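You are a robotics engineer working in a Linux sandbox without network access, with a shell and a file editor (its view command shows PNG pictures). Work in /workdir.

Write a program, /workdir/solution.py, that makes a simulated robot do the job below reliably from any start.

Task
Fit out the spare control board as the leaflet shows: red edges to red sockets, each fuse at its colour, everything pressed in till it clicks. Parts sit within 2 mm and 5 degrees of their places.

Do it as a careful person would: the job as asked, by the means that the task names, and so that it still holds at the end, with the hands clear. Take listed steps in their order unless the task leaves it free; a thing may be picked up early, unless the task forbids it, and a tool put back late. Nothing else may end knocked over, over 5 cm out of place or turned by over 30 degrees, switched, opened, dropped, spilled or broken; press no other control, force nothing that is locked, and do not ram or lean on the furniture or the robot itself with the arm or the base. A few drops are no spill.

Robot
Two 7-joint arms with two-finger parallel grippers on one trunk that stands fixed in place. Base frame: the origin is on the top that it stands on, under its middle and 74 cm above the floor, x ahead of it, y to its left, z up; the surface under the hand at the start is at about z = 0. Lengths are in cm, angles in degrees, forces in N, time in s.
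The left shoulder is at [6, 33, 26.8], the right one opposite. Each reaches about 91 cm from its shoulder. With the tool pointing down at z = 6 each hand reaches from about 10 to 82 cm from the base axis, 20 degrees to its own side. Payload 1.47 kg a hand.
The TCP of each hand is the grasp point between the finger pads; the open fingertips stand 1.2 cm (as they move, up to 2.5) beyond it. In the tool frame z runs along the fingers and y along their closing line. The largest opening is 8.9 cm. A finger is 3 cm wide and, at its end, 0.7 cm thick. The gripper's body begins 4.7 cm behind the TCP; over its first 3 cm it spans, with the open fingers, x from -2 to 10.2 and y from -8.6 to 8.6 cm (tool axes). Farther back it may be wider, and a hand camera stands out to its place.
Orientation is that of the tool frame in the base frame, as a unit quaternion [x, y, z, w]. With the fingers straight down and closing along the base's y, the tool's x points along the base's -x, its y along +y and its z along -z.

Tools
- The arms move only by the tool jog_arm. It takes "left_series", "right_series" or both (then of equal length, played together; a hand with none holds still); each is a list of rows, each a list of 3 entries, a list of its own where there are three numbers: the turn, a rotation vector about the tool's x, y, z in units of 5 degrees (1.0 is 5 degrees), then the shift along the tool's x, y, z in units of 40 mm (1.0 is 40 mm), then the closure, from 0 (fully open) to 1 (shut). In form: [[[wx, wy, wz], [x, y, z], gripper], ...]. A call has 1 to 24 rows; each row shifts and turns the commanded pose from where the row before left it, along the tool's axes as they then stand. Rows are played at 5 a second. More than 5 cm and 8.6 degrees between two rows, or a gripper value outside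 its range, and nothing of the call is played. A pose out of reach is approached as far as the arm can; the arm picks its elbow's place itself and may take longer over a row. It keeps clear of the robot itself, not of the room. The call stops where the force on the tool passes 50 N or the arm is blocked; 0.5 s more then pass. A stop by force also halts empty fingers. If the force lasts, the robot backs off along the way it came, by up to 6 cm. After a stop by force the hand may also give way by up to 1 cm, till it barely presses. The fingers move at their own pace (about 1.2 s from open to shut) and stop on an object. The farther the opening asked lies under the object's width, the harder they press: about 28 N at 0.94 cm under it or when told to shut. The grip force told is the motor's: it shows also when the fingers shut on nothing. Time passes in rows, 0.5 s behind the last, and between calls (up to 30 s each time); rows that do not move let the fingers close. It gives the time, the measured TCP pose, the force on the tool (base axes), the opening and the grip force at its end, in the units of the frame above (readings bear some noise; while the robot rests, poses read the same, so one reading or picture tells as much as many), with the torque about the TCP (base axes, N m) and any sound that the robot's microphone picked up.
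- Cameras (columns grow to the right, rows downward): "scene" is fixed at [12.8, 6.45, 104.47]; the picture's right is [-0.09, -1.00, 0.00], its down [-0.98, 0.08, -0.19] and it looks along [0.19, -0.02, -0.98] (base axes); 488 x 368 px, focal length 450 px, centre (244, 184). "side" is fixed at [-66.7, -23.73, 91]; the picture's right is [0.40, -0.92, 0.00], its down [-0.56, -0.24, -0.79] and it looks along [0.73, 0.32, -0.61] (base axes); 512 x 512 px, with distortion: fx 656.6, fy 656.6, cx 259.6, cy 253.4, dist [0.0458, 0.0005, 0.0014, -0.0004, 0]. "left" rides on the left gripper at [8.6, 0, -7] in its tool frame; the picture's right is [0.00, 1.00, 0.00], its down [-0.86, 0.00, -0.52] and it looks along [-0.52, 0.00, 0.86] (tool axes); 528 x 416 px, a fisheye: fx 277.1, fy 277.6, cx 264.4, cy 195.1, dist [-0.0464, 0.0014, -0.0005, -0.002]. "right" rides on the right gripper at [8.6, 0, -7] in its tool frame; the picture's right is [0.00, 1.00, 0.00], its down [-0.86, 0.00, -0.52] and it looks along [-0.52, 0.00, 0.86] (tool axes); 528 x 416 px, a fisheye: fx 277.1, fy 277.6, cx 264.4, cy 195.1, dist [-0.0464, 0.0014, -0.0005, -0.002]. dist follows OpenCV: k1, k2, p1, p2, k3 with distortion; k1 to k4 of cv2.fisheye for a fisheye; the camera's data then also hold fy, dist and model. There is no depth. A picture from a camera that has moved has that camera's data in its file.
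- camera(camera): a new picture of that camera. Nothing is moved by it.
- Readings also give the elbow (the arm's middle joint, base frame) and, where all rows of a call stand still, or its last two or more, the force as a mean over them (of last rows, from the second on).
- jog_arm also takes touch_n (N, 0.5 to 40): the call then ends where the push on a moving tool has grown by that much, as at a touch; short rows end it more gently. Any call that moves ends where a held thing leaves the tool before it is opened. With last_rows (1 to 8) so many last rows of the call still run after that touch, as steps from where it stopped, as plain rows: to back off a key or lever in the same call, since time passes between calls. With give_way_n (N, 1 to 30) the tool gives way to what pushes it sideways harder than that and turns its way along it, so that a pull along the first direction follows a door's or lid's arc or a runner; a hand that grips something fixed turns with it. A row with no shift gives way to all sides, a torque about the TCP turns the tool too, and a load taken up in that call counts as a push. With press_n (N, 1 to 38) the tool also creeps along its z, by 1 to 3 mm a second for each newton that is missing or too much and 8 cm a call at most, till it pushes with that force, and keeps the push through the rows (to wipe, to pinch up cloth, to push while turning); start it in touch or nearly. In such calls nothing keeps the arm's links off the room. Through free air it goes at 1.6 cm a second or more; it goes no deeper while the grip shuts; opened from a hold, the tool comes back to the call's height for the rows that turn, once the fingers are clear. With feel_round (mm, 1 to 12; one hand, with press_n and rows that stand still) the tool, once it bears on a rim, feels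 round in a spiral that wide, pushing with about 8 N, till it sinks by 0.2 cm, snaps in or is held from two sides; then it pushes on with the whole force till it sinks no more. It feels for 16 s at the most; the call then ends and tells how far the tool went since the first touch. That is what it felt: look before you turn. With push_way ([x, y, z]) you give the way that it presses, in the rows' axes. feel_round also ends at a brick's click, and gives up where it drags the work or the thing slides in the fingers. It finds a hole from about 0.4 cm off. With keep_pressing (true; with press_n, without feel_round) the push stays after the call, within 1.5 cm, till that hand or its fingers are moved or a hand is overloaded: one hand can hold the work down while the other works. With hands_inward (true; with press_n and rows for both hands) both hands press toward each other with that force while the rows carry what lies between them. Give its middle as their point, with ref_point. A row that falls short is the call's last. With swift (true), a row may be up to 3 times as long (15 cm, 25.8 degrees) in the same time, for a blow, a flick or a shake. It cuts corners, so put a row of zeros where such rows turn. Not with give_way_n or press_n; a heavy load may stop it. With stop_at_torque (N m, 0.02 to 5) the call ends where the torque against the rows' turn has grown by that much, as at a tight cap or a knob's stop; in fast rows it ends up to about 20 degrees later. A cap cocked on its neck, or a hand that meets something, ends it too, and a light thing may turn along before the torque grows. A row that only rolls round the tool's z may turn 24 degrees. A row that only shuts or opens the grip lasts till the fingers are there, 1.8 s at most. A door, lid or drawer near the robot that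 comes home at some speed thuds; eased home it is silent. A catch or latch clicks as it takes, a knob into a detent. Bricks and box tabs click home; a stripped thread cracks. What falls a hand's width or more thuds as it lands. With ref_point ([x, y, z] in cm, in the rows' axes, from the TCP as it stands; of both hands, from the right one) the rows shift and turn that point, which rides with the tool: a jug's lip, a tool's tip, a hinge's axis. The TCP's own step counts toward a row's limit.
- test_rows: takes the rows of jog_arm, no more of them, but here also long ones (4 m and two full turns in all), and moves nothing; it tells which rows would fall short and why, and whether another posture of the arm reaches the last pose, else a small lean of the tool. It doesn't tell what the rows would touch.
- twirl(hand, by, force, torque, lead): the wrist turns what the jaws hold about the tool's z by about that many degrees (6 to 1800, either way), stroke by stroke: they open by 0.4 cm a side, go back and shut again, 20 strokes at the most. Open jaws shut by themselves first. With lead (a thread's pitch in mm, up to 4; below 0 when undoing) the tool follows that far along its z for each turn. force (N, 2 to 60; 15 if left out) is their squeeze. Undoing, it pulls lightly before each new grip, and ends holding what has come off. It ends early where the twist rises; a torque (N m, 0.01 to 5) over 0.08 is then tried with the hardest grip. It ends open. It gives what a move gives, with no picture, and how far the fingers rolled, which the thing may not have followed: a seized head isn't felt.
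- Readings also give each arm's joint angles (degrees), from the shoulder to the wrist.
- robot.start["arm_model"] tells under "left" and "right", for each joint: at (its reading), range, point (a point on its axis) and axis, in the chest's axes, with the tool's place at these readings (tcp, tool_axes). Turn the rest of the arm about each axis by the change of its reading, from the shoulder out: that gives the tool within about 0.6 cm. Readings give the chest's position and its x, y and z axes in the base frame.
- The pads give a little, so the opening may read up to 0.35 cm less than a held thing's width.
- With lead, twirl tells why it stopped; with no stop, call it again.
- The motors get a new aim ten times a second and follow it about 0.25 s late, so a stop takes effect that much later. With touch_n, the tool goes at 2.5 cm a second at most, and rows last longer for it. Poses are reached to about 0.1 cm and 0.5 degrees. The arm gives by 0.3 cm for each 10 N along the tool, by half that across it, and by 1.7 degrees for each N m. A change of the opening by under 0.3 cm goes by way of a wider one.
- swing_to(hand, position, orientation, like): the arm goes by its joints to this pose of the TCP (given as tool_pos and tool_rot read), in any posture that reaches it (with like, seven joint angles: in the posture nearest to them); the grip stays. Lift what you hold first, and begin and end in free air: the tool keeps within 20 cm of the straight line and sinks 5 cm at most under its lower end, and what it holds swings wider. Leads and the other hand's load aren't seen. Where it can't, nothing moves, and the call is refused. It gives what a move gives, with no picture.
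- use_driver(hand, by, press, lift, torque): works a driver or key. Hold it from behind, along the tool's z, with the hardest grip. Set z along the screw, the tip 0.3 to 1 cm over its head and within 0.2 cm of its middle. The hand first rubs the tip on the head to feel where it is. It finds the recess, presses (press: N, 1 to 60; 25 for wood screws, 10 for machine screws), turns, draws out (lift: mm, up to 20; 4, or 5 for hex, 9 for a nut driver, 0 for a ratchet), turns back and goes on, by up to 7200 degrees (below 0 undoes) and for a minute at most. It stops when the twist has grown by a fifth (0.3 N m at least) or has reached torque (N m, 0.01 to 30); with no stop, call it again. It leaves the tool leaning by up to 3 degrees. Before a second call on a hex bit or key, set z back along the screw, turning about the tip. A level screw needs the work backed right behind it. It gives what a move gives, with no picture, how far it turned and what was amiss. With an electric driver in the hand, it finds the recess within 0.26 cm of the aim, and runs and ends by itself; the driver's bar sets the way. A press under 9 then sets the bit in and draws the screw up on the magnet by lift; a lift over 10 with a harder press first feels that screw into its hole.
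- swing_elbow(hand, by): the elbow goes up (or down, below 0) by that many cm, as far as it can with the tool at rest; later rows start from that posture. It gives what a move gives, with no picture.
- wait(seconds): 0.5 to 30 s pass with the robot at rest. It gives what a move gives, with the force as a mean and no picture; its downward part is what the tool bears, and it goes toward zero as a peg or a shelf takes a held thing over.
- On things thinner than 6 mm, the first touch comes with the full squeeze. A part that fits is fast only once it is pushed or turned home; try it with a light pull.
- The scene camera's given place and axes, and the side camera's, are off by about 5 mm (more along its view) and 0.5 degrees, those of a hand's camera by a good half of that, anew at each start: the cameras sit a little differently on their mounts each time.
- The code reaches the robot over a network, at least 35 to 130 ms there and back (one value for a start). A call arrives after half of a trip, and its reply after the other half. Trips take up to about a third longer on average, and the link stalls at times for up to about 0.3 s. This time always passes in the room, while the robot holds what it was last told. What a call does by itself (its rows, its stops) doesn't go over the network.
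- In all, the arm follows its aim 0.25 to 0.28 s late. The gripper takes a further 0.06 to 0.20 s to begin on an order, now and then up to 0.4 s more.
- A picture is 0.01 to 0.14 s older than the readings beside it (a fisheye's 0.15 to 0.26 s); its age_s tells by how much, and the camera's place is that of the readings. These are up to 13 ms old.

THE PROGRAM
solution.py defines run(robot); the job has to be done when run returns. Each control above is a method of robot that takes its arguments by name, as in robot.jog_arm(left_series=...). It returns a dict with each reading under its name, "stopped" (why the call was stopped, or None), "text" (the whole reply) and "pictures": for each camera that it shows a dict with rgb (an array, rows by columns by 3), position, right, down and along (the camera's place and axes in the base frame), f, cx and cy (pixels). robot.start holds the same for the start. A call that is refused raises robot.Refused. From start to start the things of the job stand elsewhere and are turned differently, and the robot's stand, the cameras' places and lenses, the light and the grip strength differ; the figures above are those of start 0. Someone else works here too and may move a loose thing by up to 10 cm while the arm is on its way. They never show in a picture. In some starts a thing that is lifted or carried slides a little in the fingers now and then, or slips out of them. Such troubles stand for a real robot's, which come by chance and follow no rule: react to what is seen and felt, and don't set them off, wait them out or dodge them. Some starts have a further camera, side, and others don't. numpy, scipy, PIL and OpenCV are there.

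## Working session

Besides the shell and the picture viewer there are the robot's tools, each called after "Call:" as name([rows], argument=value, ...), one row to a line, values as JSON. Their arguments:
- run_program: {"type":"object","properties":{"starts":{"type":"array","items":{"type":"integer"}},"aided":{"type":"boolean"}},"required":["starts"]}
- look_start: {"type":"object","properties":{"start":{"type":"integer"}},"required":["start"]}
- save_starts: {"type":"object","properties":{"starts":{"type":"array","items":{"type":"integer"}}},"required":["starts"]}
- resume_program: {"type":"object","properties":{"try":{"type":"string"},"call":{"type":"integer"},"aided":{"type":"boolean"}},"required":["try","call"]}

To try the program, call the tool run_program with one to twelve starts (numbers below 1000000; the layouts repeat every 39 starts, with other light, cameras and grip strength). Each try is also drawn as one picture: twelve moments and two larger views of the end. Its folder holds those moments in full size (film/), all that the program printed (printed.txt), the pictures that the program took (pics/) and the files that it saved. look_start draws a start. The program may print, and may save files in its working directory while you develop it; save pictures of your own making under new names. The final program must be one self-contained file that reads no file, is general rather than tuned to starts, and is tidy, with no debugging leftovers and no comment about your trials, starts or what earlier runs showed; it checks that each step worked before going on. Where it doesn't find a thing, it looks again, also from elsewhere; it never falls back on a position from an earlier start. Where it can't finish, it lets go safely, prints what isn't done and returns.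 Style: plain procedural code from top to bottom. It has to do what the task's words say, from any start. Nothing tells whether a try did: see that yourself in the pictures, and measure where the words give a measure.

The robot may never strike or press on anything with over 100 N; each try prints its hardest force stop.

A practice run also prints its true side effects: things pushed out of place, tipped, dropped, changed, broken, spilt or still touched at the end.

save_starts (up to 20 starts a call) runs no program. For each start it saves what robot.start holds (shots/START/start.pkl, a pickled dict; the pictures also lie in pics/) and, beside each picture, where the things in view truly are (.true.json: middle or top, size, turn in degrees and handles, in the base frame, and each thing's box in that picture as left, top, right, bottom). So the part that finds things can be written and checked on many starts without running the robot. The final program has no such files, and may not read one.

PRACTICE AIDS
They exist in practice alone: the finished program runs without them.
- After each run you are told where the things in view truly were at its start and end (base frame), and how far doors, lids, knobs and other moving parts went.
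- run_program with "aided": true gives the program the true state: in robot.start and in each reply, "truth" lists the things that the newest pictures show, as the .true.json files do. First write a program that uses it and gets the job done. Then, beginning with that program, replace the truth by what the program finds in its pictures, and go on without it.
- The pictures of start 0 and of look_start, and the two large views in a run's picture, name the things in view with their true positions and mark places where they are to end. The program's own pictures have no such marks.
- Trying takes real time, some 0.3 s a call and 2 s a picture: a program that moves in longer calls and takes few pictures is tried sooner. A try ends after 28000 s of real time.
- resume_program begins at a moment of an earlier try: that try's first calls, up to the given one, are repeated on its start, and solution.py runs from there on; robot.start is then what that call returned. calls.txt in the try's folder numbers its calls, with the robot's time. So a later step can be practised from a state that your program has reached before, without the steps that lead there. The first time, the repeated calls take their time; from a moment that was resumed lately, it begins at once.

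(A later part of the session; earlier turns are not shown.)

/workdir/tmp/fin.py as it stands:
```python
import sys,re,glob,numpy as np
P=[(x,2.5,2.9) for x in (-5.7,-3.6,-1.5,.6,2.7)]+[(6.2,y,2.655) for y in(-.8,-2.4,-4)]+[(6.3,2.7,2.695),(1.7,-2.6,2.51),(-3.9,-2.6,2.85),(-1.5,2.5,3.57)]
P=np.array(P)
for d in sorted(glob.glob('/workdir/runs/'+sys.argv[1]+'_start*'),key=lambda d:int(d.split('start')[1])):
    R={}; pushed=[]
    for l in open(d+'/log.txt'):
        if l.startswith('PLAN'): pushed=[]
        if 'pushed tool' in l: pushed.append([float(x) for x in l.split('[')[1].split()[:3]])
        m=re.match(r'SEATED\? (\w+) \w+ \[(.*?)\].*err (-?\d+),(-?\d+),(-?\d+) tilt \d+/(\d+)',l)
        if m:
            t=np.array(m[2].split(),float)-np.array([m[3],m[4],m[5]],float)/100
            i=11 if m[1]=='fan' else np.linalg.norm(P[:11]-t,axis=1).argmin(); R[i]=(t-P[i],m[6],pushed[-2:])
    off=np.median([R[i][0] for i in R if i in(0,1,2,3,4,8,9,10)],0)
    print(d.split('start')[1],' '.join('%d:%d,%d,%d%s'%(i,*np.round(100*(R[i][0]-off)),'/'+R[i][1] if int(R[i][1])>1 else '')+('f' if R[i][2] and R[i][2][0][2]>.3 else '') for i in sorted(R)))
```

Call:
run_program(starts=[13,24,25,8,4,1,3,6,9,16,17,18], aided=true)

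```text
start 13: the program ran to its end; ended at 839 s after 497 calls; force stops 0; side effects: none; picture: runs/028_start13/film.png
truly, at the start (base frame, cm): axis driver middle [25.3, 38.7, 1.1], turned 99.0 degrees; axis driver middle [53.5, 44.1, 1.1], turned 79.0 degrees; axis driver middle [51.0, 40.5, 1.1], turned 5.0 degrees; axis driver middle [52.9, 16.4, 1.1], turned 168.0 degrees; extruder driver middle [54.1, 34.1, 1.7], turned -131.0 degrees; blade fuse middle [12.5, -13.3, 0.3], turned 45.0 degrees; blade fuse middle [22.0, -15.2, 0.3], turned -29.0 degrees; blade fuse middle [26.3, -6.1, 0.5], turned 69.0 degrees; host module middle [15.2, 17.9, 1.0], turned 99.0 degrees; radio module middle [21.8, -3.8, 1.3], turned -131.0 degrees; terminal block middle [29.0, 35.4, 1.1], turned -110.0 degrees; fan bridge middle [39.5, 6.7, 2.0], turned -163.0 degrees; leaflet middle [48.7, -9.4, 13.3], turned -134.0 degrees; module holder middle [21.6, -2.0, 0.7], turned -113.0 degrees; driver holder middle [51.3, 30.1, 0.7], turned -135.0 degrees
truly, at the end (base frame, cm): axis driver middle [35.7, 14.5, 2.9], turned -135.0 degrees; axis driver middle [37.2, 16.0, 2.9], turned -135.0 degrees; axis driver middle [38.7, 17.5, 2.9], turned -135.0 degrees; axis driver middle [40.2, 19.0, 2.9], turned -135.0 degrees; extruder driver middle [34.2, 13.0, 2.9], turned -135.0 degrees; blade fuse middle [29.5, 12.9, 2.6], turned 45.0 degrees; blade fuse middle [28.3, 14.0, 2.6], turned 45.0 degrees; blade fuse middle [27.2, 15.2, 2.6], turned 45.0 degrees; host module middle [35.3, 21.3, 2.8], turned -135.0 degrees; radio module middle [31.4, 17.3, 2.5], turned -135.0 degrees; terminal block middle [31.8, 10.3, 2.7], turned -135.0 degrees; fan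 bridge middle [37.2, 16.0, 3.7], turned 45.0 degrees; leaflet middle [48.7, -9.4, 13.3], turned -134.0 degrees; module holder middle [21.6, -2.0, 0.7], turned -113.0 degrees
All parts are fitted.

start 24: the program ran to its end; ended at 873 s after 501 calls; force stops 0; side effects: none; picture: runs/028_start24/film.png
truly, at the start (base frame, cm): axis driver middle [41.4, 15.4, 1.1], turned 30.0 degrees; axis driver middle [47.0, 24.8, 1.1], turned -91.0 degrees; axis driver middle [34.5, 29.0, 0.7], turned -34.0 degrees; axis driver middle [21.5, 5.7, 1.1], turned 81.0 degrees; extruder driver middle [38.9, 20.2, 1.7], turned 79.0 degrees; blade fuse middle [22.7, -6.3, 0.3], turned -6.0 degrees; blade fuse middle [47.0, -22.1, 0.3], turned 164.0 degrees; blade fuse middle [29.1, -2.4, 0.5], turned -90.0 degrees; host module middle [44.9, -4.2, 1.0], turned 42.0 degrees; radio module middle [18.0, -0.1, 0.7], turned 163.0 degrees; terminal block middle [46.6, 5.7, 1.1], turned 34.0 degrees; fan bridge middle [46.5, 16.0, 2.0], turned -90.0 degrees; module holder middle [35.0, -5.5, 0.7], turned -90.0 degrees; driver holder middle [35.9, 39.0, 0.7], turned -116.0 degrees; leaflet middle [62.5, 15.0, 13.3], turned -92.0 degrees
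truly, at the end (base frame, cm): axis driver middle [35.0, 21.8, 2.9], turned -90.0 degrees; axis driver middle [35.0, 17.6, 2.9], turned -90.0 degrees; axis driver middle [35.0, 19.7, 2.9], turned -90.0 degrees; axis driver middle [35.0, 15.5, 2.9], turned -90.0 degrees; extruder driver middle [35.0, 13.4, 2.9], turned -90.0 degrees; blade fuse middle [31.7, 9.8, 2.6], turned 90.0 degrees; blade fuse middle [30.1, 9.8, 2.6], turned 90.0 degrees; blade fuse middle [28.5, 9.9, 2.6], turned -90.0 degrees; host module middle [30.0, 20.0, 2.8], turned -90.0 degrees; radio module middle [30.0, 14.4, 2.5], turned -90.0 degrees; terminal block middle [35.2, 9.8, 2.7], turned -90.0 degrees; fan bridge middle [35.0, 17.6, 3.7], turned 90.0 degrees; guide wheel middle [33.5, -50.0, 0.5], turned -90.0 degrees; round spacer middle [39.5, -62.0, 0.5], turned -90.0 degrees; guide wheel middle [33.5, -62.0, 0.5], turned -90.0 degrees; slotted rail middle [46.0, -67.0, 1.0], turned -90.0 degrees
All parts are fitted.

start 25: the program ran to its end; ended at 1630 s after 937 calls; force stops 0; side effects: none; picture: runs/028_start25/film.png
truly, at the start (base frame, cm): axis driver middle [53.2, 30.5, 1.1], turned -145.0 degrees; axis driver middle [46.3, 6.3, 1.1], turned 150.0 degrees; axis driver middle [15.7, 19.1, 1.1], turned 84.0 degrees; axis driver middle [51.7, 22.6, 1.7], turned -39.0 degrees; extruder driver middle [44.5, 25.2, 1.1], turned -66.0 degrees; blade fuse middle [13.8, 23.9, 0.3], turned 44.0 degrees; blade fuse middle [6.5, 17.7, 0.3], turned 47.0 degrees; blade fuse middle [11.6, 13.8, 0.3], turned -98.0 degrees; host module middle [16.9, -13.6, 1.8], turned 59.0 degrees; radio module middle [29.0, -1.1, 0.7], turned -7.0 degrees; terminal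 block middle [2.9, 10.4, 1.1], turned 22.0 degrees; fan bridge middle [37.8, -1.4, 2.0], turned -138.0 degrees; leaflet middle [49.1, -12.3, 13.3], turned -135.0 degrees; driver holder middle [52.0, 17.8, 0.7], turned -140.0 degrees; module holder middle [16.8, -13.3, 0.7], turned -152.0 degrees
truly, at the end (base frame, cm): axis driver middle [28.6, 7.4, 2.9], turned -134.0 degrees; axis driver middle [31.6, 10.4, 2.9], turned -135.0 degrees; axis driver middle [33.1, 11.9, 2.9], turned -135.0 degrees; axis driver middle [30.1, 8.9, 2.9], turned -135.0 degrees; extruder driver middle [27.2, 5.9, 2.9], turned -135.0 degrees; blade fuse middle [22.4, 5.8, 2.6], turned 45.0 degrees; blade fuse middle [21.2, 6.9, 2.6], turned 45.0 degrees; blade fuse middle [20.1, 8.1, 2.6], turned -134.0 degrees; host module middle [16.9, -13.6, 1.8], turned 59.0 degrees; radio module middle [20.9, 9.9, 2.9], turned -4.0 degrees; terminal block middle [24.7, 3.3, 2.7], turned -135.0 degrees; fan bridge middle [37.8, -1.4, 2.0], turned -138.0 degrees; leaflet middle [49.1, -12.3, 13.3], turned -135.0 degrees; module holder middle [16.8, -13.3, 0.7], turned -152.0 degrees
Not fitted: radio module, host module, fan bridge

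start 8: the program ran to its end; ended at 1042 s after 597 calls; force stops 0; side effects: none; picture: runs/028_start8/film.png
truly, at the start (base frame, cm): axis driver middle [29.9, 38.0, 1.7], turned 16.0 degrees; axis driver middle [48.4, 35.5, 1.1], turned -143.0 degrees; axis driver middle [49.6, 3.8, 1.1], turned 103.0 degrees; axis driver middle [21.8, 23.5, 1.1], turned 139.0 degrees; extruder driver middle [36.3, 49.8, 1.1], turned 162.0 degrees; blade fuse middle [43.8, -6.4, 0.3], turned -128.0 degrees; blade fuse middle [55.4, -8.3, 0.3], turned -113.0 degrees; blade fuse middle [36.5, -7.6, 0.9], turned -71.0 degrees; host module middle [19.0, 9.0, 1.0], turned 132.0 degrees; radio module middle [44.0, 3.8, 0.7], turned 92.0 degrees; terminal block middle [24.7, 2.0, 1.1], turned 57.0 degrees; fan bridge middle [45.9, 16.5, 2.0], turned -118.0 degrees; leaflet middle [63.4, 16.0, 13.3], turned -90.0 degrees; module holder middle [35.1, -5.4, 0.7], turned -91.0 degrees; driver holder middle [35.0, 37.5, 0.7], turned -90.0 degrees
truly, at the end (base frame, cm): axis driver middle [35.0, 17.6, 2.9], turned -89.0 degrees; axis driver middle [35.0, 15.5, 2.9], turned -90.0 degrees; axis driver middle [35.0, 19.7, 2.9], turned -90.0 degrees; axis driver middle [35.0, 21.8, 2.9], turned -90.0 degrees; extruder driver middle [35.0, 13.4, 2.9], turned -90.0 degrees; blade fuse middle [31.7, 9.9, 2.6], turned 90.0 degrees; blade fuse middle [30.1, 9.9, 2.6], turned -90.0 degrees; blade fuse middle [28.5, 9.8, 2.7], turned 90.0 degrees; host module middle [29.9, 20.0, 2.9], turned -91.0 degrees; radio module middle [29.9, 14.4, 2.5], turned -90.0 degrees; terminal block middle [35.2, 9.8, 2.7], turned -90.0 degrees; fan bridge middle [35.0, 17.6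, 3.7], turned 90.0 degrees; guide wheel middle [33.5, -50.0, 0.5], turned -90.0 degrees; round spacer middle [39.5, -62.0, 0.5], turned -90.0 degrees; guide wheel middle [33.5, -62.0, 0.5], turned -90.0 degrees; slotted rail middle [46.0, -67.0, 1.0], turned -90.0 degrees
All parts are fitted.

start 4: the program ran to its end; ended at 945 s after 532 calls; force stops 0; side effects: none; picture: runs/028_start4/film.png
truly, at the start (base frame, cm): axis driver middle [55.6, 29.8, 0.7], turned 173.0 degrees; axis driver middle [32.1, 31.0, 1.1], turned -56.0 degrees; axis driver middle [55.6, 19.4, 1.1], turned 136.0 degrees; axis driver middle [47.1, 13.0, 1.1], turned 156.0 degrees; extruder driver middle [60.1, 22.3, 1.1], turned -177.0 degrees; blade fuse middle [18.5, 12.2, 0.3], turned -49.0 degrees; blade fuse middle [13.9, -1.5, 0.6], turned 165.0 degrees; blade fuse middle [23.4, 20.0, 0.3], turned -38.0 degrees; host module middle [31.0, -1.4, 1.4], turned -99.0 degrees; radio module middle [10.0, 11.3, 0.7], turned 55.0 degrees; terminal block middle [12.5, 2.7, 1.1], turned 166.0 degrees; fan bridge middle [22.2, 27.9, 2.0], turned -150.0 degrees; leaflet middle [55.2, -2.2, 13.3], turned -136.0 degrees; driver holder middle [48.3, 33.8, 0.7], turned -131.0 degrees; module holder middle [21.5, -3.7, 0.7], turned -142.0 degrees
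truly, at the end (base frame, cm): axis driver middle [35.7, 14.5, 2.9], turned -135.0 degrees; axis driver middle [40.2, 19.0, 2.9], turned -135.0 degrees; axis driver middle [38.7, 17.5, 2.9], turned -135.0 degrees; axis driver middle [37.2, 16.0, 2.9], turned -135.0 degrees; extruder driver middle [34.2, 13.0, 2.9], turned -135.0 degrees; blade fuse middle [29.4, 12.9, 2.6], turned -135.0 degrees; blade fuse middle [28.4, 14.0, 2.6], turned -134.0 degrees; blade fuse middle [27.2, 15.2, 2.6], turned -135.0 degrees; host module middle [35.3, 21.3, 2.8], turned -135.0 degrees; radio module middle [31.3, 17.3, 2.5], turned -134.0 degrees; terminal block middle [31.8, 10.3, 2.7], turned -135.0 degrees; fan bridge middle [37.2, 16.0, 3.7], turned -135.0 degrees; leaflet middle [55.2, -2.2, 13.3], turned -136.0 degrees; module holder middle [21.6, -3.7, 0.7], turned -142.0 degrees
All parts are fitted.

start 1: the program ran to its end; ended at 1165 s after 642 calls; force stops 0; side effects: none; picture: runs/028_start1/film.png
truly, at the start (base frame, cm): axis driver middle [64.6, 31.7, 1.1], turned -46.0 degrees; axis driver middle [47.6, 25.4, 1.7], turned -48.0 degrees; axis driver middle [55.3, 43.6, 1.1], turned -27.0 degrees; axis driver middle [25.2, 27.2, 1.1], turned -15.0 degrees; extruder driver middle [48.9, 39.3, 1.1], turned -62.0 degrees; blade fuse middle [15.7, -7.9, 0.7], turned 11.0 degrees; blade fuse middle [8.1, 5.4, 0.3], turned 19.0 degrees; blade fuse middle [13.0, 11.5, 0.3], turned 7.0 degrees; host module middle [23.0, 17.4, 1.1], turned 25.0 degrees; radio module middle [23.9, -14.6, 0.7], turned -4.0 degrees; terminal block middle [10.8, 20.3, 1.1], turned 134.0 degrees; fan bridge middle [34.5, 29.0, 2.0], turned 50.0 degrees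; leaflet middle [54.8, -1.9, 13.3], turned -142.0 degrees; driver holder middle [54.1, 25.8, 0.7], turned -132.0 degrees; module holder middle [20.9, -0.4, 0.7], turned -135.0 degrees
truly, at the end (base frame, cm): axis driver middle [35.7, 14.5, 2.9], turned -135.0 degrees; axis driver middle [37.2, 16.0, 2.9], turned -135.0 degrees; axis driver middle [38.7, 17.5, 2.9], turned -135.0 degrees; axis driver middle [40.2, 19.0, 2.9], turned -135.0 degrees; extruder driver middle [34.2, 13.0, 2.9], turned -135.0 degrees; blade fuse middle [29.4, 12.9, 2.6], turned 45.0 degrees; blade fuse middle [8.7, 3.3, 0.3], turned 12.0 degrees; blade fuse middle [13.0, 11.5, 0.3], turned 7.0 degrees; host module middle [23.0, 17.4, 1.1], turned 25.0 degrees; radio module middle [23.9, -14.6, 0.7], turned -4.0 degrees; terminal block middle [10.8, 20.3, 1.1], turned 134.0 degrees; fan bridge middle [34.5, 29.0, 2.0], turned 50.0 degrees; leaflet middle [54.8, -1.9, 13.3], turned -142.0 degrees; module holder middle [20.9, -0.3, 0.7], turned -135.0 degrees
Not fitted: blue fuse, yellow fuse, terminal block, radio module, host module, fan bridge

start 3: the program ran to its end; ended at 1019 s after 567 calls; force stops 0; side effects: none; picture: runs/028_start3/film.png
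truly, at the start (base frame, cm): axis driver middle [25.8, 38.5, 0.7], turned -2.0 degrees; axis driver middle [21.9, 25.9, 1.1], turned 170.0 degrees; axis driver middle [31.9, 51.4, 1.1], turned -57.0 degrees; axis driver middle [17.0, 18.2, 1.1], turned 156.0 degrees; extruder driver middle [37.5, 38.4, 1.7], turned -112.0 degrees; blade fuse middle [49.8, -16.7, 0.3], turned -157.0 degrees; blade fuse middle [27.1, -10.7, 0.5], turned -95.0 degrees; blade fuse middle [29.1, -6.0, 1.2], turned -161.0 degrees; host module middle [44.3, 0.2, 1.0], turned -69.0 degrees; radio module middle [42.0, 9.5, 0.7], turned -124.0 degrees; terminal block middle [22.3, -3.7, 1.1], turned -58.0 degrees; fan bridge middle [43.9, 32.6, 2.0], turned -93.0 degrees; leaflet middle [61.2, 17.3, 13.3], turned -90.0 degrees; module holder middle [33.0, -5.4, 0.7], turned -90.0 degrees; driver holder middle [33.3, 38.8, 0.7], turned -90.0 degrees
truly, at the end (base frame, cm): axis driver middle [35.0, 15.5, 2.9], turned -90.0 degrees; axis driver middle [35.0, 21.8, 2.9], turned -90.0 degrees; axis driver middle [35.0, 17.6, 2.9], turned -90.0 degrees; axis driver middle [35.0, 19.7, 2.9], turned -90.0 degrees; extruder driver middle [35.0, 13.4, 2.9], turned -90.0 degrees; blade fuse middle [31.7, 9.9, 2.7], turned -90.0 degrees; blade fuse middle [30.1, 9.9, 2.7], turned 91.0 degrees; blade fuse middle [28.5, 9.9, 2.6], turned 90.0 degrees; host module middle [30.0, 20.0, 2.8], turned -90.0 degrees; radio module middle [29.9, 14.4, 2.6], turned -90.0 degrees; terminal block middle [35.2, 9.8, 2.7], turned -90.0 degrees; fan bridge middle [35.0, 17.6, 3.7], turned -90.0 degrees; guide wheel middle [33.5, -50.0, 0.5], turned -90.0 degrees; round spacer middle [39.5, -62.0, 0.5], turned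 -90.0 degrees; slotted rail middle [46.0, -67.0, 1.0], turned -90.0 degrees; round spacer middle [27.5, -62.0, 0.5], turned -90.0 degrees
All parts are fitted.

start 6: the program ran to its end; ended at 1089 s after 581 calls; force stops 0; side effects: none; picture: runs/028_start6/film.png
truly, at the start (base frame, cm): axis driver middle [42.3, 11.0, 1.1], turned 178.0 degrees; axis driver middle [63.0, 27.5, 1.1], turned 38.0 degrees; axis driver middle [38.4, 25.5, 1.7], turned 58.0 degrees; axis driver middle [28.1, -6.2, 1.1], turned 108.0 degrees; extruder driver middle [32.4, 27.4, 1.1], turned -65.0 degrees; blade fuse middle [20.9, 2.2, 0.9], turned 65.0 degrees; blade fuse middle [30.0, -2.1, 0.3], turned 5.0 degrees; blade fuse middle [5.4, 20.1, 0.3], turned -91.0 degrees; host module middle [24.4, 9.0, 1.6], turned -124.0 degrees; radio module middle [18.0, 25.5, 0.7], turned 175.0 degrees; terminal block middle [28.8, -13.2, 1.1], turned 34.0 degrees; fan bridge middle [48.6, 13.1, 2.0], turned 144.0 degrees; leaflet middle [56.1, -5.2, 13.3], turned -135.0 degrees; driver holder middle [51.3, 30.1, 0.7], turned -135.0 degrees; module holder middle [20.1, 1.0, 0.7], turned -129.0 degrees
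truly, at the end (base frame, cm): axis driver middle [38.7, 17.5, 2.9], turned -135.0 degrees; axis driver middle [35.7, 14.5, 2.9], turned -135.0 degrees; axis driver middle [40.2, 19.0, 2.9], turned -136.0 degrees; axis driver middle [37.2, 16.0, 2.9], turned -135.0 degrees; extruder driver middle [34.2, 13.0, 2.9], turned -135.0 degrees; blade fuse middle [29.5, 12.9, 2.7], turned 48.0 degrees; blade fuse middle [28.3, 14.1, 2.7], turned -132.0 degrees; blade fuse middle [18.7, 20.5, 0.3], turned -132.0 degrees; host module middle [35.3, 21.3, 2.8], turned -135.0 degrees; radio module middle [31.4, 17.3, 2.5], turned -135.0 degrees; terminal block middle [31.8, 10.3, 2.7], turned -134.0 degrees; fan bridge middle [37.2, 16.0, 3.7], turned 45.0 degrees; leaflet middle [56.1, -5.2, 13.3], turned -135.0 degrees
All parts are fitted.

start 9: the program ran to its end; ended at 1075 s after 627 calls; force stops 0; side effects: none; picture: runs/028_start9/film.png
truly, at the start (base frame, cm): axis driver middle [41.1, 36.7, 1.1], turned -30.0 degrees; axis driver middle [23.0, 12.6, 0.7], turned -17.0 degrees; axis driver middle [44.9, 41.3, 1.1], turned -89.0 degrees; axis driver middle [28.6, 53.3, 0.7], turned -100.0 degrees; extruder driver middle [49.4, 6.7, 1.1], turned -154.0 degrees; blade fuse middle [41.5, -15.9, 0.9], turned -170.0 degrees; blade fuse middle [37.1, -9.4, 0.9], turned 179.0 degrees; blade fuse middle [40.3, -2.5, 0.9], turned -76.0 degrees; host module middle [15.0, 7.8, 1.0], turned -10.0 degrees; radio module middle [39.5, 5.0, 0.7], turned -162.0 degrees; terminal block middle [47.8, -4.8, 1.1], turned 47.0 degrees; fan bridge middle [45.7, 21.1, 2.0], turned -133.0 degrees; driver holder middle [29.9, 42.1, 0.7], turned -70.0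 degrees; leaflet middle [63.4, 16.0, 13.3], turned -90.0 degrees; module holder middle [35.7, -9.2, 0.7], turned -86.0 degrees
truly, at the end (base frame, cm): axis driver middle [35.0, 19.7, 2.9], turned -90.0 degrees; axis driver middle [35.0, 21.8, 2.9], turned -90.0 degrees; axis driver middle [35.0, 17.6, 2.9], turned -90.0 degrees; axis driver middle [35.0, 15.5, 2.9], turned -90.0 degrees; extruder driver middle [35.0, 13.4, 2.9], turned -91.0 degrees; blade fuse middle [31.7, 9.9, 2.6], turned -90.0 degrees; blade fuse middle [30.1, 9.9, 2.6], turned 90.0 degrees; blade fuse middle [28.5, 10.0, 2.7], turned -90.0 degrees; host module middle [29.9, 20.0, 2.8], turned -90.0 degrees; radio module middle [30.0, 14.4, 2.6], turned -90.0 degrees; terminal block middle [35.2, 9.8, 2.7], turned -90.0 degrees; fan bridge middle [35.0, 17.6, 3.7], turned -90.0 degrees; guide wheel middle [33.5, -50.0, 0.5], turned -90.0 degrees; round spacer middle [39.5, -62.0, 0.5], turned -90.0 degrees; guide wheel middle [33.5, -62.0, 0.5], turned -90.0 degrees; slotted rail middle [46.0, -67.0, 1.0], turned -90.0 degrees
All parts are fitted.

start 16: the program ran to its end; ended at 906 s after 504 calls; force stops 0; side effects: none; picture: runs/028_start16/film.png
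truly, at the start (base frame, cm): axis driver middle [45.3, 26.7, 1.1], turned 51.0 degrees; axis driver middle [15.4, 20.3, 1.1], turned 175.0 degrees; axis driver middle [45.5, 6.0, 1.1], turned -41.0 degrees; axis driver middle [19.4, 30.8, 1.1], turned -66.0 degrees; extruder driver middle [21.4, 36.0, 1.1], turned 173.0 degrees; blade fuse middle [33.1, -5.1, 0.9], turned -155.0 degrees; blade fuse middle [25.8, -6.0, 0.3], turned 154.0 degrees; blade fuse middle [39.9, -9.3, 0.9], turned 3.0 degrees; host module middle [24.8, 23.8, 1.3], turned 69.0 degrees; radio module middle [19.9, 3.8, 0.7], turned 111.0 degrees; terminal block middle [24.3, 1.2, 1.1], turned -178.0 degrees; fan bridge middle [46.9, -5.4, 2.0], turned -95.0 degrees; module holder middle [35.3, -9.7, 0.7], turned -94.0 degrees; leaflet middle [63.2, 13.8, 13.3], turned -90.0 degrees; driver holder middle [35.0, 37.5, 0.7], turned -90.0 degrees
truly, at the end (base frame, cm): axis driver middle [35.0, 17.6, 2.9], turned -90.0 degrees; axis driver middle [35.0, 21.8, 2.9], turned -90.0 degrees; axis driver middle [35.0, 15.5, 2.9], turned -90.0 degrees; axis driver middle [35.0, 19.7, 2.9], turned -90.0 degrees; extruder driver middle [35.0, 13.4, 2.9], turned -90.0 degrees; blade fuse middle [31.7, 9.8, 2.6], turned -90.0 degrees; blade fuse middle [30.1, 10.0, 2.6], turned 89.0 degrees; blade fuse middle [28.5, 9.8, 2.6], turned 90.0 degrees; host module middle [29.9, 20.0, 2.8], turned -90.0 degrees; radio module middle [29.9, 14.4, 2.6], turned -88.0 degrees; terminal block middle [35.2, 9.8, 2.7], turned -90.0 degrees; fan bridge middle [35.0, 17.6, 3.7], turned -90.0 degrees; guide wheel middle [33.5, -50.0, 0.5], turned -90.0 degrees; round spacer middle [39.5, -62.0, 0.5], turned -90.0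 degrees; guide wheel middle [33.5, -62.0, 0.5], turned -90.0 degrees; slotted rail middle [46.0, -67.0, 1.0], turned -90.0 degrees
All parts are fitted.

start 17: the program ran to its end; ended at 839 s after 483 calls; force stops 1, the hardest at 76 N; side effects: none; picture: runs/028_start17/film.png
truly, at the start (base frame, cm): axis driver middle [47.1, 21.6, 1.1], turned 27.0 degrees; axis driver middle [35.1, 35.3, 1.1], turned -88.0 degrees; axis driver middle [37.9, 31.3, 1.1], turned 16.0 degrees; axis driver middle [42.9, 12.3, 0.7], turned 133.0 degrees; extruder driver middle [54.8, 20.6, 0.7], turned -48.0 degrees; blade fuse middle [24.4, 2.4, 0.9], turned -49.0 degrees; blade fuse middle [21.4, -9.3, 0.3], turned -156.0 degrees; blade fuse middle [20.3, 6.5, 0.9], turned 156.0 degrees; host module middle [28.7, -2.2, 1.3], turned 170.0 degrees; radio module middle [11.4, 18.6, 0.7], turned 57.0 degrees; terminal block middle [21.9, 16.6, 1.1], turned 32.0 degrees; fan bridge middle [24.4, 24.7, 2.0], turned 145.0 degrees; leaflet middle [53.4, -3.5, 13.3], turned -129.0 degrees; module holder middle [18.6, -2.1, 0.7], turned -131.0 degrees; driver holder middle [56.0, 31.6, 0.7], turned -118.0 degrees
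truly, at the end (base frame, cm): axis driver middle [35.7, 14.5, 2.9], turned -135.0 degrees; axis driver middle [38.7, 17.5, 2.9], turned -135.0 degrees; axis driver middle [37.2, 16.0, 2.9], turned -135.0 degrees; axis driver middle [40.2, 19.0, 2.9], turned -135.0 degrees; extruder driver middle [34.2, 13.0, 2.9], turned -135.0 degrees; blade fuse middle [29.5, 12.9, 2.7], turned 45.0 degrees; blade fuse middle [28.3, 14.0, 2.6], turned -135.0 degrees; blade fuse middle [27.2, 15.2, 2.6], turned 45.0 degrees; host module middle [35.3, 21.3, 2.9], turned -136.0 degrees; radio module middle [31.3, 17.3, 2.6], turned -135.0 degrees; terminal block middle [31.8, 10.3, 2.7], turned -135.0 degrees; fan bridge middle [37.2, 16.0, 3.7], turned -135.0 degrees; leaflet middle [53.4, -3.5, 13.3], turned -129.0 degrees; module holder middle [18.6, -2.1, 0.7], turned -131.0 degrees
All parts are fitted.

start 18: the program ran to its end; ended at 854 s after 492 calls; force stops 0; side effects: none; picture: runs/028_start18/film.png
truly, at the start (base frame, cm): axis driver middle [44.8, 29.3, 1.1], turned 80.0 degrees; axis driver middle [36.8, 49.3, 1.1], turned -108.0 degrees; axis driver middle [40.3, 38.0, 1.7], turned -84.0 degrees; axis driver middle [25.1, 33.3, 1.1], turned 39.0 degrees; extruder driver middle [37.5, 54.1, 1.1], turned -97.0 degrees; blade fuse middle [45.1, -8.2, 0.3], turned -12.0 degrees; blade fuse middle [25.1, -13.5, 0.3], turned -135.0 degrees; blade fuse middle [33.7, -10.8, 0.9], turned -1.0 degrees; host module middle [17.7, -7.8, 1.0], turned -92.0 degrees; radio module middle [19.7, 7.7, 0.7], turned 64.0 degrees; terminal block middle [19.3, 18.0, 1.1], turned 131.0 degrees; fan bridge middle [45.3, 9.5, 2.0], turned 21.0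 degrees; leaflet middle [62.8, 19.0, 13.3], turned -90.0 degrees; module holder middle [35.0, -5.5, 0.7], turned -90.0 degrees; driver holder middle [35.0, 37.5, 0.7], turned -90.0 degrees
truly, at the end (base frame, cm): axis driver middle [35.0, 15.5, 2.9], turned -90.0 degrees; axis driver middle [35.0, 21.8, 2.9], turned -90.0 degrees; axis driver middle [35.0, 19.7, 2.9], turned -90.0 degrees; axis driver middle [35.0, 17.6, 2.9], turned -90.0 degrees; extruder driver middle [35.0, 13.4, 2.9], turned -90.0 degrees; blade fuse middle [31.7, 10.0, 2.6], turned 90.0 degrees; blade fuse middle [30.1, 9.9, 2.6], turned -90.0 degrees; blade fuse middle [28.5, 9.9, 2.6], turned -90.0 degrees; host module middle [29.9, 20.0, 2.8], turned -90.0 degrees; radio module middle [29.9, 14.4, 2.5], turned -90.0 degrees; terminal block middle [35.2, 9.8, 2.7], turned -90.0 degrees; fan bridge middle [35.0, 17.6, 3.7], turned 90.0 degrees; guide wheel middle [33.5, -50.0, 0.5], turned -90.0 degrees; round spacer middle [39.5, -62.0, 0.5], turned -90.0 degrees; guide wheel middle [33.5, -62.0, 0.5], turned -90.0 degrees; slotted rail middle [46.0, -67.0, 1.0], turned -90.0 degrees
All parts are fitted.
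```

```bash
cd /workdir; python tmp/sm.py 028; python tmp/fin.py 028; cat tmp/lg.py tmp/c.sh
```

```text
028_start1 73:axis Fr oo!SI | 118:axis Fl oo!SI | 159:axis Fl (slip)I | 186:axis Fl oo!SI | 229:axis Fl oo!S[5id] | 281:extr Fl oo!SIi | 323:red Hl MRoo!SII | 399:blue dr II | 460:blue dl II | 505:blue N I | 527:blue N I | 544:blue N I | 567:blue N I | 586:blue N I | 607:blue N I | 624:blue N I | 643:blue N I | 658:blue N I | 681:blue N I | 700:blue N I | 715:blue N I | 736:blue N I | 754:blue N I | 772:blue N I | 790:blue N I | 805:blue N I | 828:blue N 
028_start3 71:axis Fr oo!SI | 117:axis Fr oo!SI | 159:axis Fl oo!SI | 199:axis Hl oo!SII | 275:extr Fl oo!SIi | 325:red Hr (slip)Ii | 358:red Hr Ii | 383:red Hr bIi | 407:red Hl oo!SI | 478:blue Hl ooo!SI | 565:yell Hr ooo!SI | 645:term Fl oo!SI | 685:radi Fl oo!S | 721:host Fl oo!S | 758:fan Fl oo!S
028_start4 73:axis Fl oo!SIII | 119:axis Fl oo!SI | 163:axis Fl oo!SI | 206:axis Hl oo!S | 271:extr Fl oo!SIi | 316:red Hr oo!SII | 387:blue dl MI | 411:blue Hl oo!SI | 475:yell Hl RRoo!S | 551:term Fr oo!SI | 599:radi Fl  | 607:radi dr  | 635:radi Fr oo!S | 672:host Fr oo!S | 709:fan Fl oo!S
028_start6 78:axis Hl I | 111:axis Fl ox4!S | 179:axis Fl oo!SI | 223:axis Fl oo!SI | 265:axis Fl oo!SII | 308:extr Fl oo!SII | 348:red dl  | 373:red Hl oo!SI | 446:blue dr  | 468:blue Hr oo!SI | 538:yell Fr ox5(pop)o!SSI | 656:term Fr oo!S | 693:radi dl bI | 718:radi Fl Roo!S | 763:host Fl oo!S | 798:fan Fl oo!S
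028_start8 72:axis Fr oo!SI | 120:axis Fl oo!SI | 171:axis Fl oo!SI | 213:axis Fl oo!SIx4 | 267:extr Fl oo!SIi | 314:red Hr ox4!SI | 415:blue dr (slip) | 444:blue Hr bIII | 491:blue Hr oo!S | 558:yell Hr I | 584:yell dr  | 609:yell Hr Roo!S | 669:term Fl oo!S | 705:radi Fl oo!S | 742:host Fl oo!S | 781:fan Fl oo!S
028_start9 76:axis Hr RRoo!SI | 142:axis Fl oo!SI | 186:axis Fl oo!SI | 229:axis Hl oo!SII | 301:extr Fr oo!SII | 343:red Hr oo!SI | 409:blue Hr oo!SI | 482:yell Fr ox6 | 585:yell Fr bII | 611:yell Hl bI | 640:yell Hr oo!S | 709:term Fl oo!SI | 750:radi Fl oo!S | 790:host Fr oo!S | 831:fan Fl oo!S
028_start13 82:axis Fl oo!SII | 133:axis Fl oo!S | 171:axis Fl oo!SI | 217:axis Fl oo!SIx6 | 274:extr Fl oo!SIi | 315:red Hl oo!SI | 386:blue dl  | 414:blue Hl oo!S | 471:yell Hr ooo!SI | 553:term Fl oo!S | 592:radi Fl oo!S | 626:host Fl RRoo!S | 667:fan Fl oo!S
028_start16 74:axis Fr oo!SI | 122:axis Fl oo!SI | 163:axis Fl oo!SI | 208:axis Fl oo!SIx4i | 260:extr Fl oo!SIi | 302:red dl  | 324:red Hr oo!SI | 397:blue Hl oo!S | 461:yell Fr oo!SII | 510:term Fr bI | 535:term Fr oo!S | 576:radi Fr ox4!S | 639:host Fr oo!S | 680:fan Fr oo!S
028_start17 77:axis Hr  | 102:axis Hr oo!SI | 167:axis Fl oo!SI | 206:axis Fl oo!SI | 250:axis Fl oo!SIi | 294:extr Hl oo!S | 346:red Hr oo!SI | 410:blue Hl oo!SI | 476:yell Hl oo!S | 532:term Fr oo!SI | 582:radi Fl RRRoo!S | 626:host Fl oo!S | 661:fan Fl oo!S
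028_start18 79:axis Fl oo!SI | 120:axis Fl oo!SI | 162:axis Fr oo!SI | 212:axis Fl oo!S | 258:extr Fl oo!SIi | 303:red Hr oo!SI | 376:blue Hl oo!SI | 445:yell dr  | 467:yell Hr Roo!SI | 535:term Fr oo!SI | 583:radi Fr oo!S | 620:host Fr oo!S | 655:fan Fl oo!S
028_start24 75:axis Fl oo!SI | 121:axis Hl ooo!SI | 202:axis Fl oo!SIII | 250:axis Fl oo!(pop)o!S | 298:extr Fl oo!SIi | 346:red Hr Roo!SI | 421:blue Hr RRoo!SI | 493:yell Hr oo!SI | 559:term Fl oo!S | 599:radi Fl oo!S | 636:host Fl oo!S | 670:fan Fl oo!S
028_start25 167:axis Fr oo!S | 204:axis Fr oo!S | 238:axis Fl oo!S | 279:axis Fl oo!SII | 318:extr Fl bIIii | 359:extr Fl oo!S | 397:red dr  | 425:red Hl oo!SI | 493:blue Hr ooo!S | 570:yell Hr  | 600:yell Hr oo!S | 662:term Fr oo!SI | 707:radi Fr (slip)I | 739:radi N I | 750:radi N I | 761:radi N I | 771:radi N II | 883:radi N I | 892:radi N I | 902:radi N II | 944:radi N I | 1010:radi N II | 1086:radi dr I | 1116:radi N I | 1127:radi N I | 1138:radi N I | 1149:radi N I | 1160:radi N I | 1171:radi N I | 1182:radi N I | 1193:radi N I | 1204:radi N 
1 0:-4,1,0 1:-2,1,0 2:0,0,0 3:2,0,0 4:5,0,0 5:0,-3,-6f
3 0:0,4,1 1:0,2,0 2:0,0,0 3:0,0,0 4:0,-1,0 5:-2,-4,4/2f 6:-2,-4,4f 7:-3,-4,-5f 8:0,-4,1 9:-3,0,10f 10:-3,12,-4f 11:0,0,13f
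4 0:-5,2,0 1:-3,1,0 2:-1,0,0 3:1,-1,0 4:3,-2,0 5:-1,-5,-3f 6:-9,-8,-4f 7:-9,-4,-4f 8:5,-2,2 9:3,0,0f 10:-3,1,-5f 11:-1,0,13
6 0:-4,1,0f 1:-2,1,0 2:1,-1,0f 3:2,-1,0 4:4,-1,0 5:-7,3,-5f 6:-8,-8,5/6f 8:5,-1,1 9:-3,7,-1f 10:-1,2,-5f 11:0,0,14
8 0:0,2,0 1:0,2,0 2:0,0,0 3:0,0,0 4:0,-1,0 5:-1,-2,-6f 6:-2,-2,-6f 7:8,-2,6f 8:0,-4,2f 9:-2,-1,0f 10:-2,2,4f 11:-1,0,13f
9 0:0,-1,-1 1:0,-1,-1 2:0,0,0 3:0,0,0 4:0,1,0 5:0,2,-4f 6:2,2,-5f 7:-8,2,4f 8:0,2,2 9:1,11,9/3f 10:1,-1,-6f 11:-1,0,13
13 0:-4,1,-1 1:0,0,1 2:0,0,1 3:3,-1,-1 4:5,-1,1 5:-7,3,-5f 6:-6,-7,-6f 7:-7,-2,-5/2f 8:6,-1,1 9:-3,7,-2f 10:-1,1,-5f 11:1,0,12
16 0:0,-2,-1 1:1,-2,-1 2:0,0,0 3:0,0,0 4:0,2,0 5:12,3,-4f 6:-8,3,-5f 7:13,4,-4f 8:0,3,0 9:2,2,9/3f 10:2,-2,-6f 11:0,-1,13
17 0:-6,0,0 1:-3,0,0 2:-1,0,0 3:1,-1,0 4:3,-1,1 5:-9,3,4f 6:-1,0,-5f 7:-9,-3,-6/2f 8:3,-1,0 9:2,0,10/2f 10:-3,2,6f 11:-2,0,13
18 0:0,-3,1 1:1,-1,0 2:0,-1,0 3:0,1,1 4:0,1,0 5:-9,2,-6f 6:3,2,-5f 7:2,2,-6f 8:0,2,1f 9:2,1,-1f 10:2,-2,-6f 11:0,-1,13
24 0:0,1,0 1:0,0,0 2:1,0,0 3:0,0,0 4:0,0,0f 5:9,-2,-5f 6:9,-1,-5f 7:-1,-1,-4f 8:0,-1,0 9:-1,10,0f 10:-1,11,-5f 11:0,0,12f
25 0:-3,2,-1 1:0,0,-1 2:2,0,0 3:4,0,0 4:-1,5,0 5:-7,2,-6f 6:0,-2,-6/2f 7:-8,-4,-6f 8:0,-10,0
import sys,re
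run=sys.argv[1]; pat=sys.argv[2] if len(sys.argv)>2 else ''; n=int(sys.argv[3]) if len(sys.argv)>3 else 60; full=len(sys.argv)>4
L=open(f'/workdir/runs/{run}/log.txt').read().splitlines()
if pat.isdigit(): i0=int(pat)
else: i0=next((i for i,l in enumerate(L) if re.search(pat,l)),0)
k=0
for i,l in enumerate(L[i0:],i0):
    if l.startswith('MOVED') and '-69.0' in l: continue
    if not full and (re.match(r' +(swi|jog) ',l) and 'HEARD' not in l and 'STOP' not in l or re.match(r' +pic',l)): continue
    l=re.sub(r' +',' ',l).replace('[ ','[').replace(' ]',']'); l=re.sub(r'stopped in row \d+ \(\w+ hand\): ','',l); l=re.sub(r' real \d+','',l); l=re.sub(r'(?<![\d])0\.',r'.',l)
    print(i,l[:200]); k+=1
    if k>=n: break
python /workdir/tmp/lg.py $@ | grep -v "refit.*GOOD" | grep -v -E "identify|over seat|REFUSED" | sed -E 's/ (fi|lead|g) -?[0-9.]+//g; s/ up \[[^]]*\]//; s/tool off//; s/ jog / /; s/ cost / /g; s/it sank and bears again, or is held from two sides/sank/' | cut -c1-${W:-170}
```

```bash
cd /workdir; python tmp/lg.py 028_start6 538 62 | cut -c1-190
```

```text
538 PLAN yellow fuse [18.03 -22.94 .27] up [-.01 1. .09] [err 1,4,-5 tilt 85/90] FIT right cost 12.75 grip 1,0 bite .30 tip [. 1.23 1.08] lean 62 -> -23 to [6.2 -4. 1.75]
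544  TRAVEL right astray [88. -44. 21. 91. -47. 108. 4.] [20.8 1.3 4.09] [-13. -80. 107. 98. 15. 65. 99.] [5.11 7.85 1.04]
551  refit yellow fuse [17.93 -22.86 .29] up [. 1. .1] [err -9,12,-3 tilt 84/90] moved [.13 -. .02 -.87 .31 -.69] sh .84 fi .74 hue .62 lead .00 g 401 GOOD
554  refit yellow fuse [17.92 -22.88 .29] up [. .99 .11] [err -10,11,-3 tilt 84/90] moved [-. .02 -.01 -.15 .7 -.] sh .83 fi .77 hue .60 lead .00 g 592 GOOD
556  at grasp tool off [.1 -.12 -.2 .19 -.04 -.2]
559  TRAVEL right refused zone [-12. -97. 95. 95. 36. 73. 86.] [3.97 7.58 .8] [50. 16. 7. 120. 30. 43. 80.] [3.56 9.11 4.11]
560  TRAVEL right refused zone [-12. -97. 95. 95. 36. 73. 86.] [3.97 7.58 .8] [30. 18. 28. 121. 22. 40. 86.] [3.56 10.13 4.11]
561  TRAVEL right refused zone [-12. -97. 95. 95. 36. 73. 86.] [3.97 7.58 .8] [68. 17. -12. 120. 37. 46. 75.] [3.56 7.17 4.11]
562  TRAVEL right refused zone [-12. -97. 95. 95. 36. 73. 86.] [3.97 7.58 .8] [21. 20. 38. 121. 16. 39. 89.] [3.56 8.61 4.11]
573  held change [-.09 .01 -.12 -.06 3.57 .05] slid .17 sh .90 fi .87 hue .95 lead .00 g 345 GOOD was [err -4,11,-18 tilt 0/7] now [err -4,2,-4 tilt 4/7]
574  over seat: tool off [-.01 -.11 3.19 3.93 -.12 .23] board seen [.01 .06 -.02 -.04 .02 -.02]
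577  held change [-.01 . .01 .02 -.26 -.04] slid .00 sh .76 fi .83 hue .95 lead .00 g 239 GOOD was [err 2,-1,4 tilt 0/3] now [err 2,-2,3 tilt 0/3]
578  over seat: tool off [-.04 -.04 1.1 -.29 .09 .39] board seen [-.01 .05 -.02 -.05 .02 -.02]
581  at grasp tool off [-.01 -.02 1.01 -.13 .05 -.14]
582  jog r t 760.8 [6.14 -1.79 5.97] lean 26 gap 1.88 F [.3, .5, .5] STOP touch
583  pushed tool off [-.02 .01 .97 .1 -.21 -.08]
585  pushed tool off [-.03 -.01 .93 .24 .03 -.35]
588  held change [-.01 -. . -.03 -.23 -.] slid .00 sh .70 fi .84 hue .95 lead .00 g 134 GOOD was [err 0,0,-6 tilt 0/3] now [err 0,-1,-6 tilt 1/3]
589  over seat: tool off [-.08 .1 .91 -.52 .18 1.16] board seen [.02 .05 -.03 -.03 .02 -.01]
592  at grasp tool off [-.01 .04 .95 -.01 .14 -.12]
593  jog r t 782.9 [6.15 -1.91 5.96] lean 26 gap 1.88 F [.6, .3, 1.0] STOP touch
594  pushed tool off [-.01 .02 .96 -.11 .1 -.11]
596  pushed tool off [-.03 -.08 .97 -.11 .07 1.38]
599  held change [-.01 . .01 -.02 -.18 -.01] slid .00 sh .64 fi .85 hue .95 lead .00 g 119 GOOD was [err -6,-2,-4 tilt 0/3] now [err -6,-3,-4 tilt 0/3]
600  over seat: tool off [-.06 -.05 .93 -.31 .13 -.62] board seen [.01 .06 -.02 -.02 .03 -.04]
603  at grasp tool off [. -.05 .89 .26 -.05 -.03]
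604  jog r t 805.1 [6.13 -1.61 5.88] lean 25 gap 1.92 F [-.6, .7, .5] STOP touch
605  pushed tool off [-.01 .03 .87 .26 -.05 -.03]
607  pushed tool off [-.06 .05 .84 .08 -.08 1.87]
614  held change [-.01 . . -.04 -.16 .01] slid .00 sh .59 fi .81 hue .95 lead .00 g 122 GOOD was [err 4,0,-3 tilt 0/3] now [err 4,0,-3 tilt 0/3]
615  over seat: tool off [-.01 .09 1.14 -.01 .05 .05] board seen [-. .04 -.01 -.05 .07 -.01]
619  at grasp tool off [-.21 .04 .99 .14 .24 .04]
620  jog r t 832.6 [6.17 -1.66 6.03] lean 25 gap 1.87 F [-.2, -.6, 2.4] STOP touch
621  pushed tool off [-.14 .12 1. .05 .45 -.]
623  pushed tool off [-.44 .22 .63 -.63 .72 -.42]
626  jog r t 854.0 [5.83 -1.49 6.66] lean 26 gap 1.91 F [-.3, -.6, .0] HEARD pop
629  held change [. -. .01 .09 -.18 -.09] slid .00 sh .65 fi .60 hue .95 lead .00 g 118 GOOD was [err -2,0,-4 tilt 0/4] now [err -2,0,-4 tilt 0/4]
630  over seat: tool off [-.07 .23 1.15 .22 .3 .22] board seen [. .04 -.03 -.02 .02 -.01]
634  at grasp tool off [-.02 -.1 .86 -.31 -.25 .32]
635  jog r t 860.9 [6.01 -1.85 5.75] lean 25 gap 1.91 F [.5, -1.1, 1.4] STOP touch HEARD snap
636  pushed tool off [-.02 -.06 .72 -.1 .41 .06]
640 SEATED? yellow fuse [6.19 -3.99 2.65] up [-. -.01 1.] [err 8,-148,-7 tilt 0/6] sh .24 fi .25 hue .53 lead .00 g 11 bad
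647 SEATED? yellow fuse [6.18 -3.91 2.6] up [.07 -.01 1.] [err 7,-139,-12 tilt 4/6] sh .63 fi .49 hue .05 lead .00 g 179 GOOD
648  off seat .10 -.05 6.1
654  identify at [24.8 17.4 .73] [6.2 . .7 4.9 . . . . .9] terminal block [25.13 17.2 1.1] up [. -.05 1.] [err 2,11,-2 tilt 3/0] sh .93 fi .74 hue .95 lead .00 g 683 GOOD
655  refit terminal block [25.13 17.17 1.12] up [. -.02 1.] [err 1,8,0 tilt 1/0] moved [-.04 .05 .02 1.34 1.06 -.28] sh .93 fi .74 hue .95 lead .00 g 675 GOOD
656 PLAN terminal block [25.13 17.17 1.12] up [. -.02 1.] [err 1,8,0 tilt 1/0] FIT right cost .84 grip 1,0 bite .98 tip [. .07 1.32] lean -6 -> -5 to [6.3 2.7 1.57]
661  refit terminal block [25.11 17.16 1.14] up [-. -.01 1.] [err -1,6,1 tilt 0/0] moved [-. .03 .02 .37 .46 -.06] sh .90 fi .63 hue .95 lead .00 g 184 GOOD
664  refit terminal block [25.09 17.16 1.13] up [-. . 1.] [err -3,6,1 tilt 0/0] moved [.01 .02 -.01 .3 .33 .08] sh .88 fi .66 hue .95 lead .00 g 240 GOOD
666  at grasp tool off [.06 .08 -. -.05 -.17 -.07]
675  held change [-.02 . -.01 .07 .14 -.03] slid .00 sh .90 fi .78 hue .94 lead .00 g 558 GOOD was [err -4,15,-4 tilt 0/1] now [err -4,14,-2 tilt 0/1]
676  over seat: tool off [.03 .08 3.24 .39 -. .12] board seen [.01 .02 -.04 -.1 -.03 -.03]
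679  held change [-. . . -.01 -.14 .06] slid .00 sh .65 fi .49 hue .94 lead .00 g 94 GOOD was [err -2,2,0 tilt 0/1] now [err -2,2,0 tilt 0/1]
680  over seat: tool off [.03 -.02 1.35 -.18 .04 .03] board seen [-. .01 -.02 -.04 .04 .]
683  at grasp tool off [.03 -.02 1.04 .38 .16 -.5]
685  pushed tool off [.01 -.05 .14 -.28 -.34 .13]
686  jog r t 913.1 [6.29 2.83 5.39] lean 5 gap 2.3 F [-7.7, -3.9, 15.2] HEARD snap
687  pushed tool off [.01 -.06 .03 -.26 -.08 .12]
691 SEATED? terminal block [6.29 2.64 2.7] up [-.01 -.01 1.] [err -5,0,-2 tilt 1/0] sh .71 fi .55 hue .95 lead .00 g 50 GOOD
692  off seat .06 .00 .7
693 PLAN radio module [10.28 -1.87 1.73] up [1. -.01 -.09] [err -220,-19,10 tilt 95/0] down left cost 17.83 grip 0,1 bite .15 tip [1.19 . -.53] lean 24 -> 19 to [-8.51 -13.59 1.06]
703  refit radio module [10.31 -1.98 1.67] up [1. -. -.09] [err -217,-29,4 tilt 95/0] moved [-.1 .05 -.06 .2 .27 -.1] sh .95 fi .89 hue .50 lead -.26 g 55 bad
```

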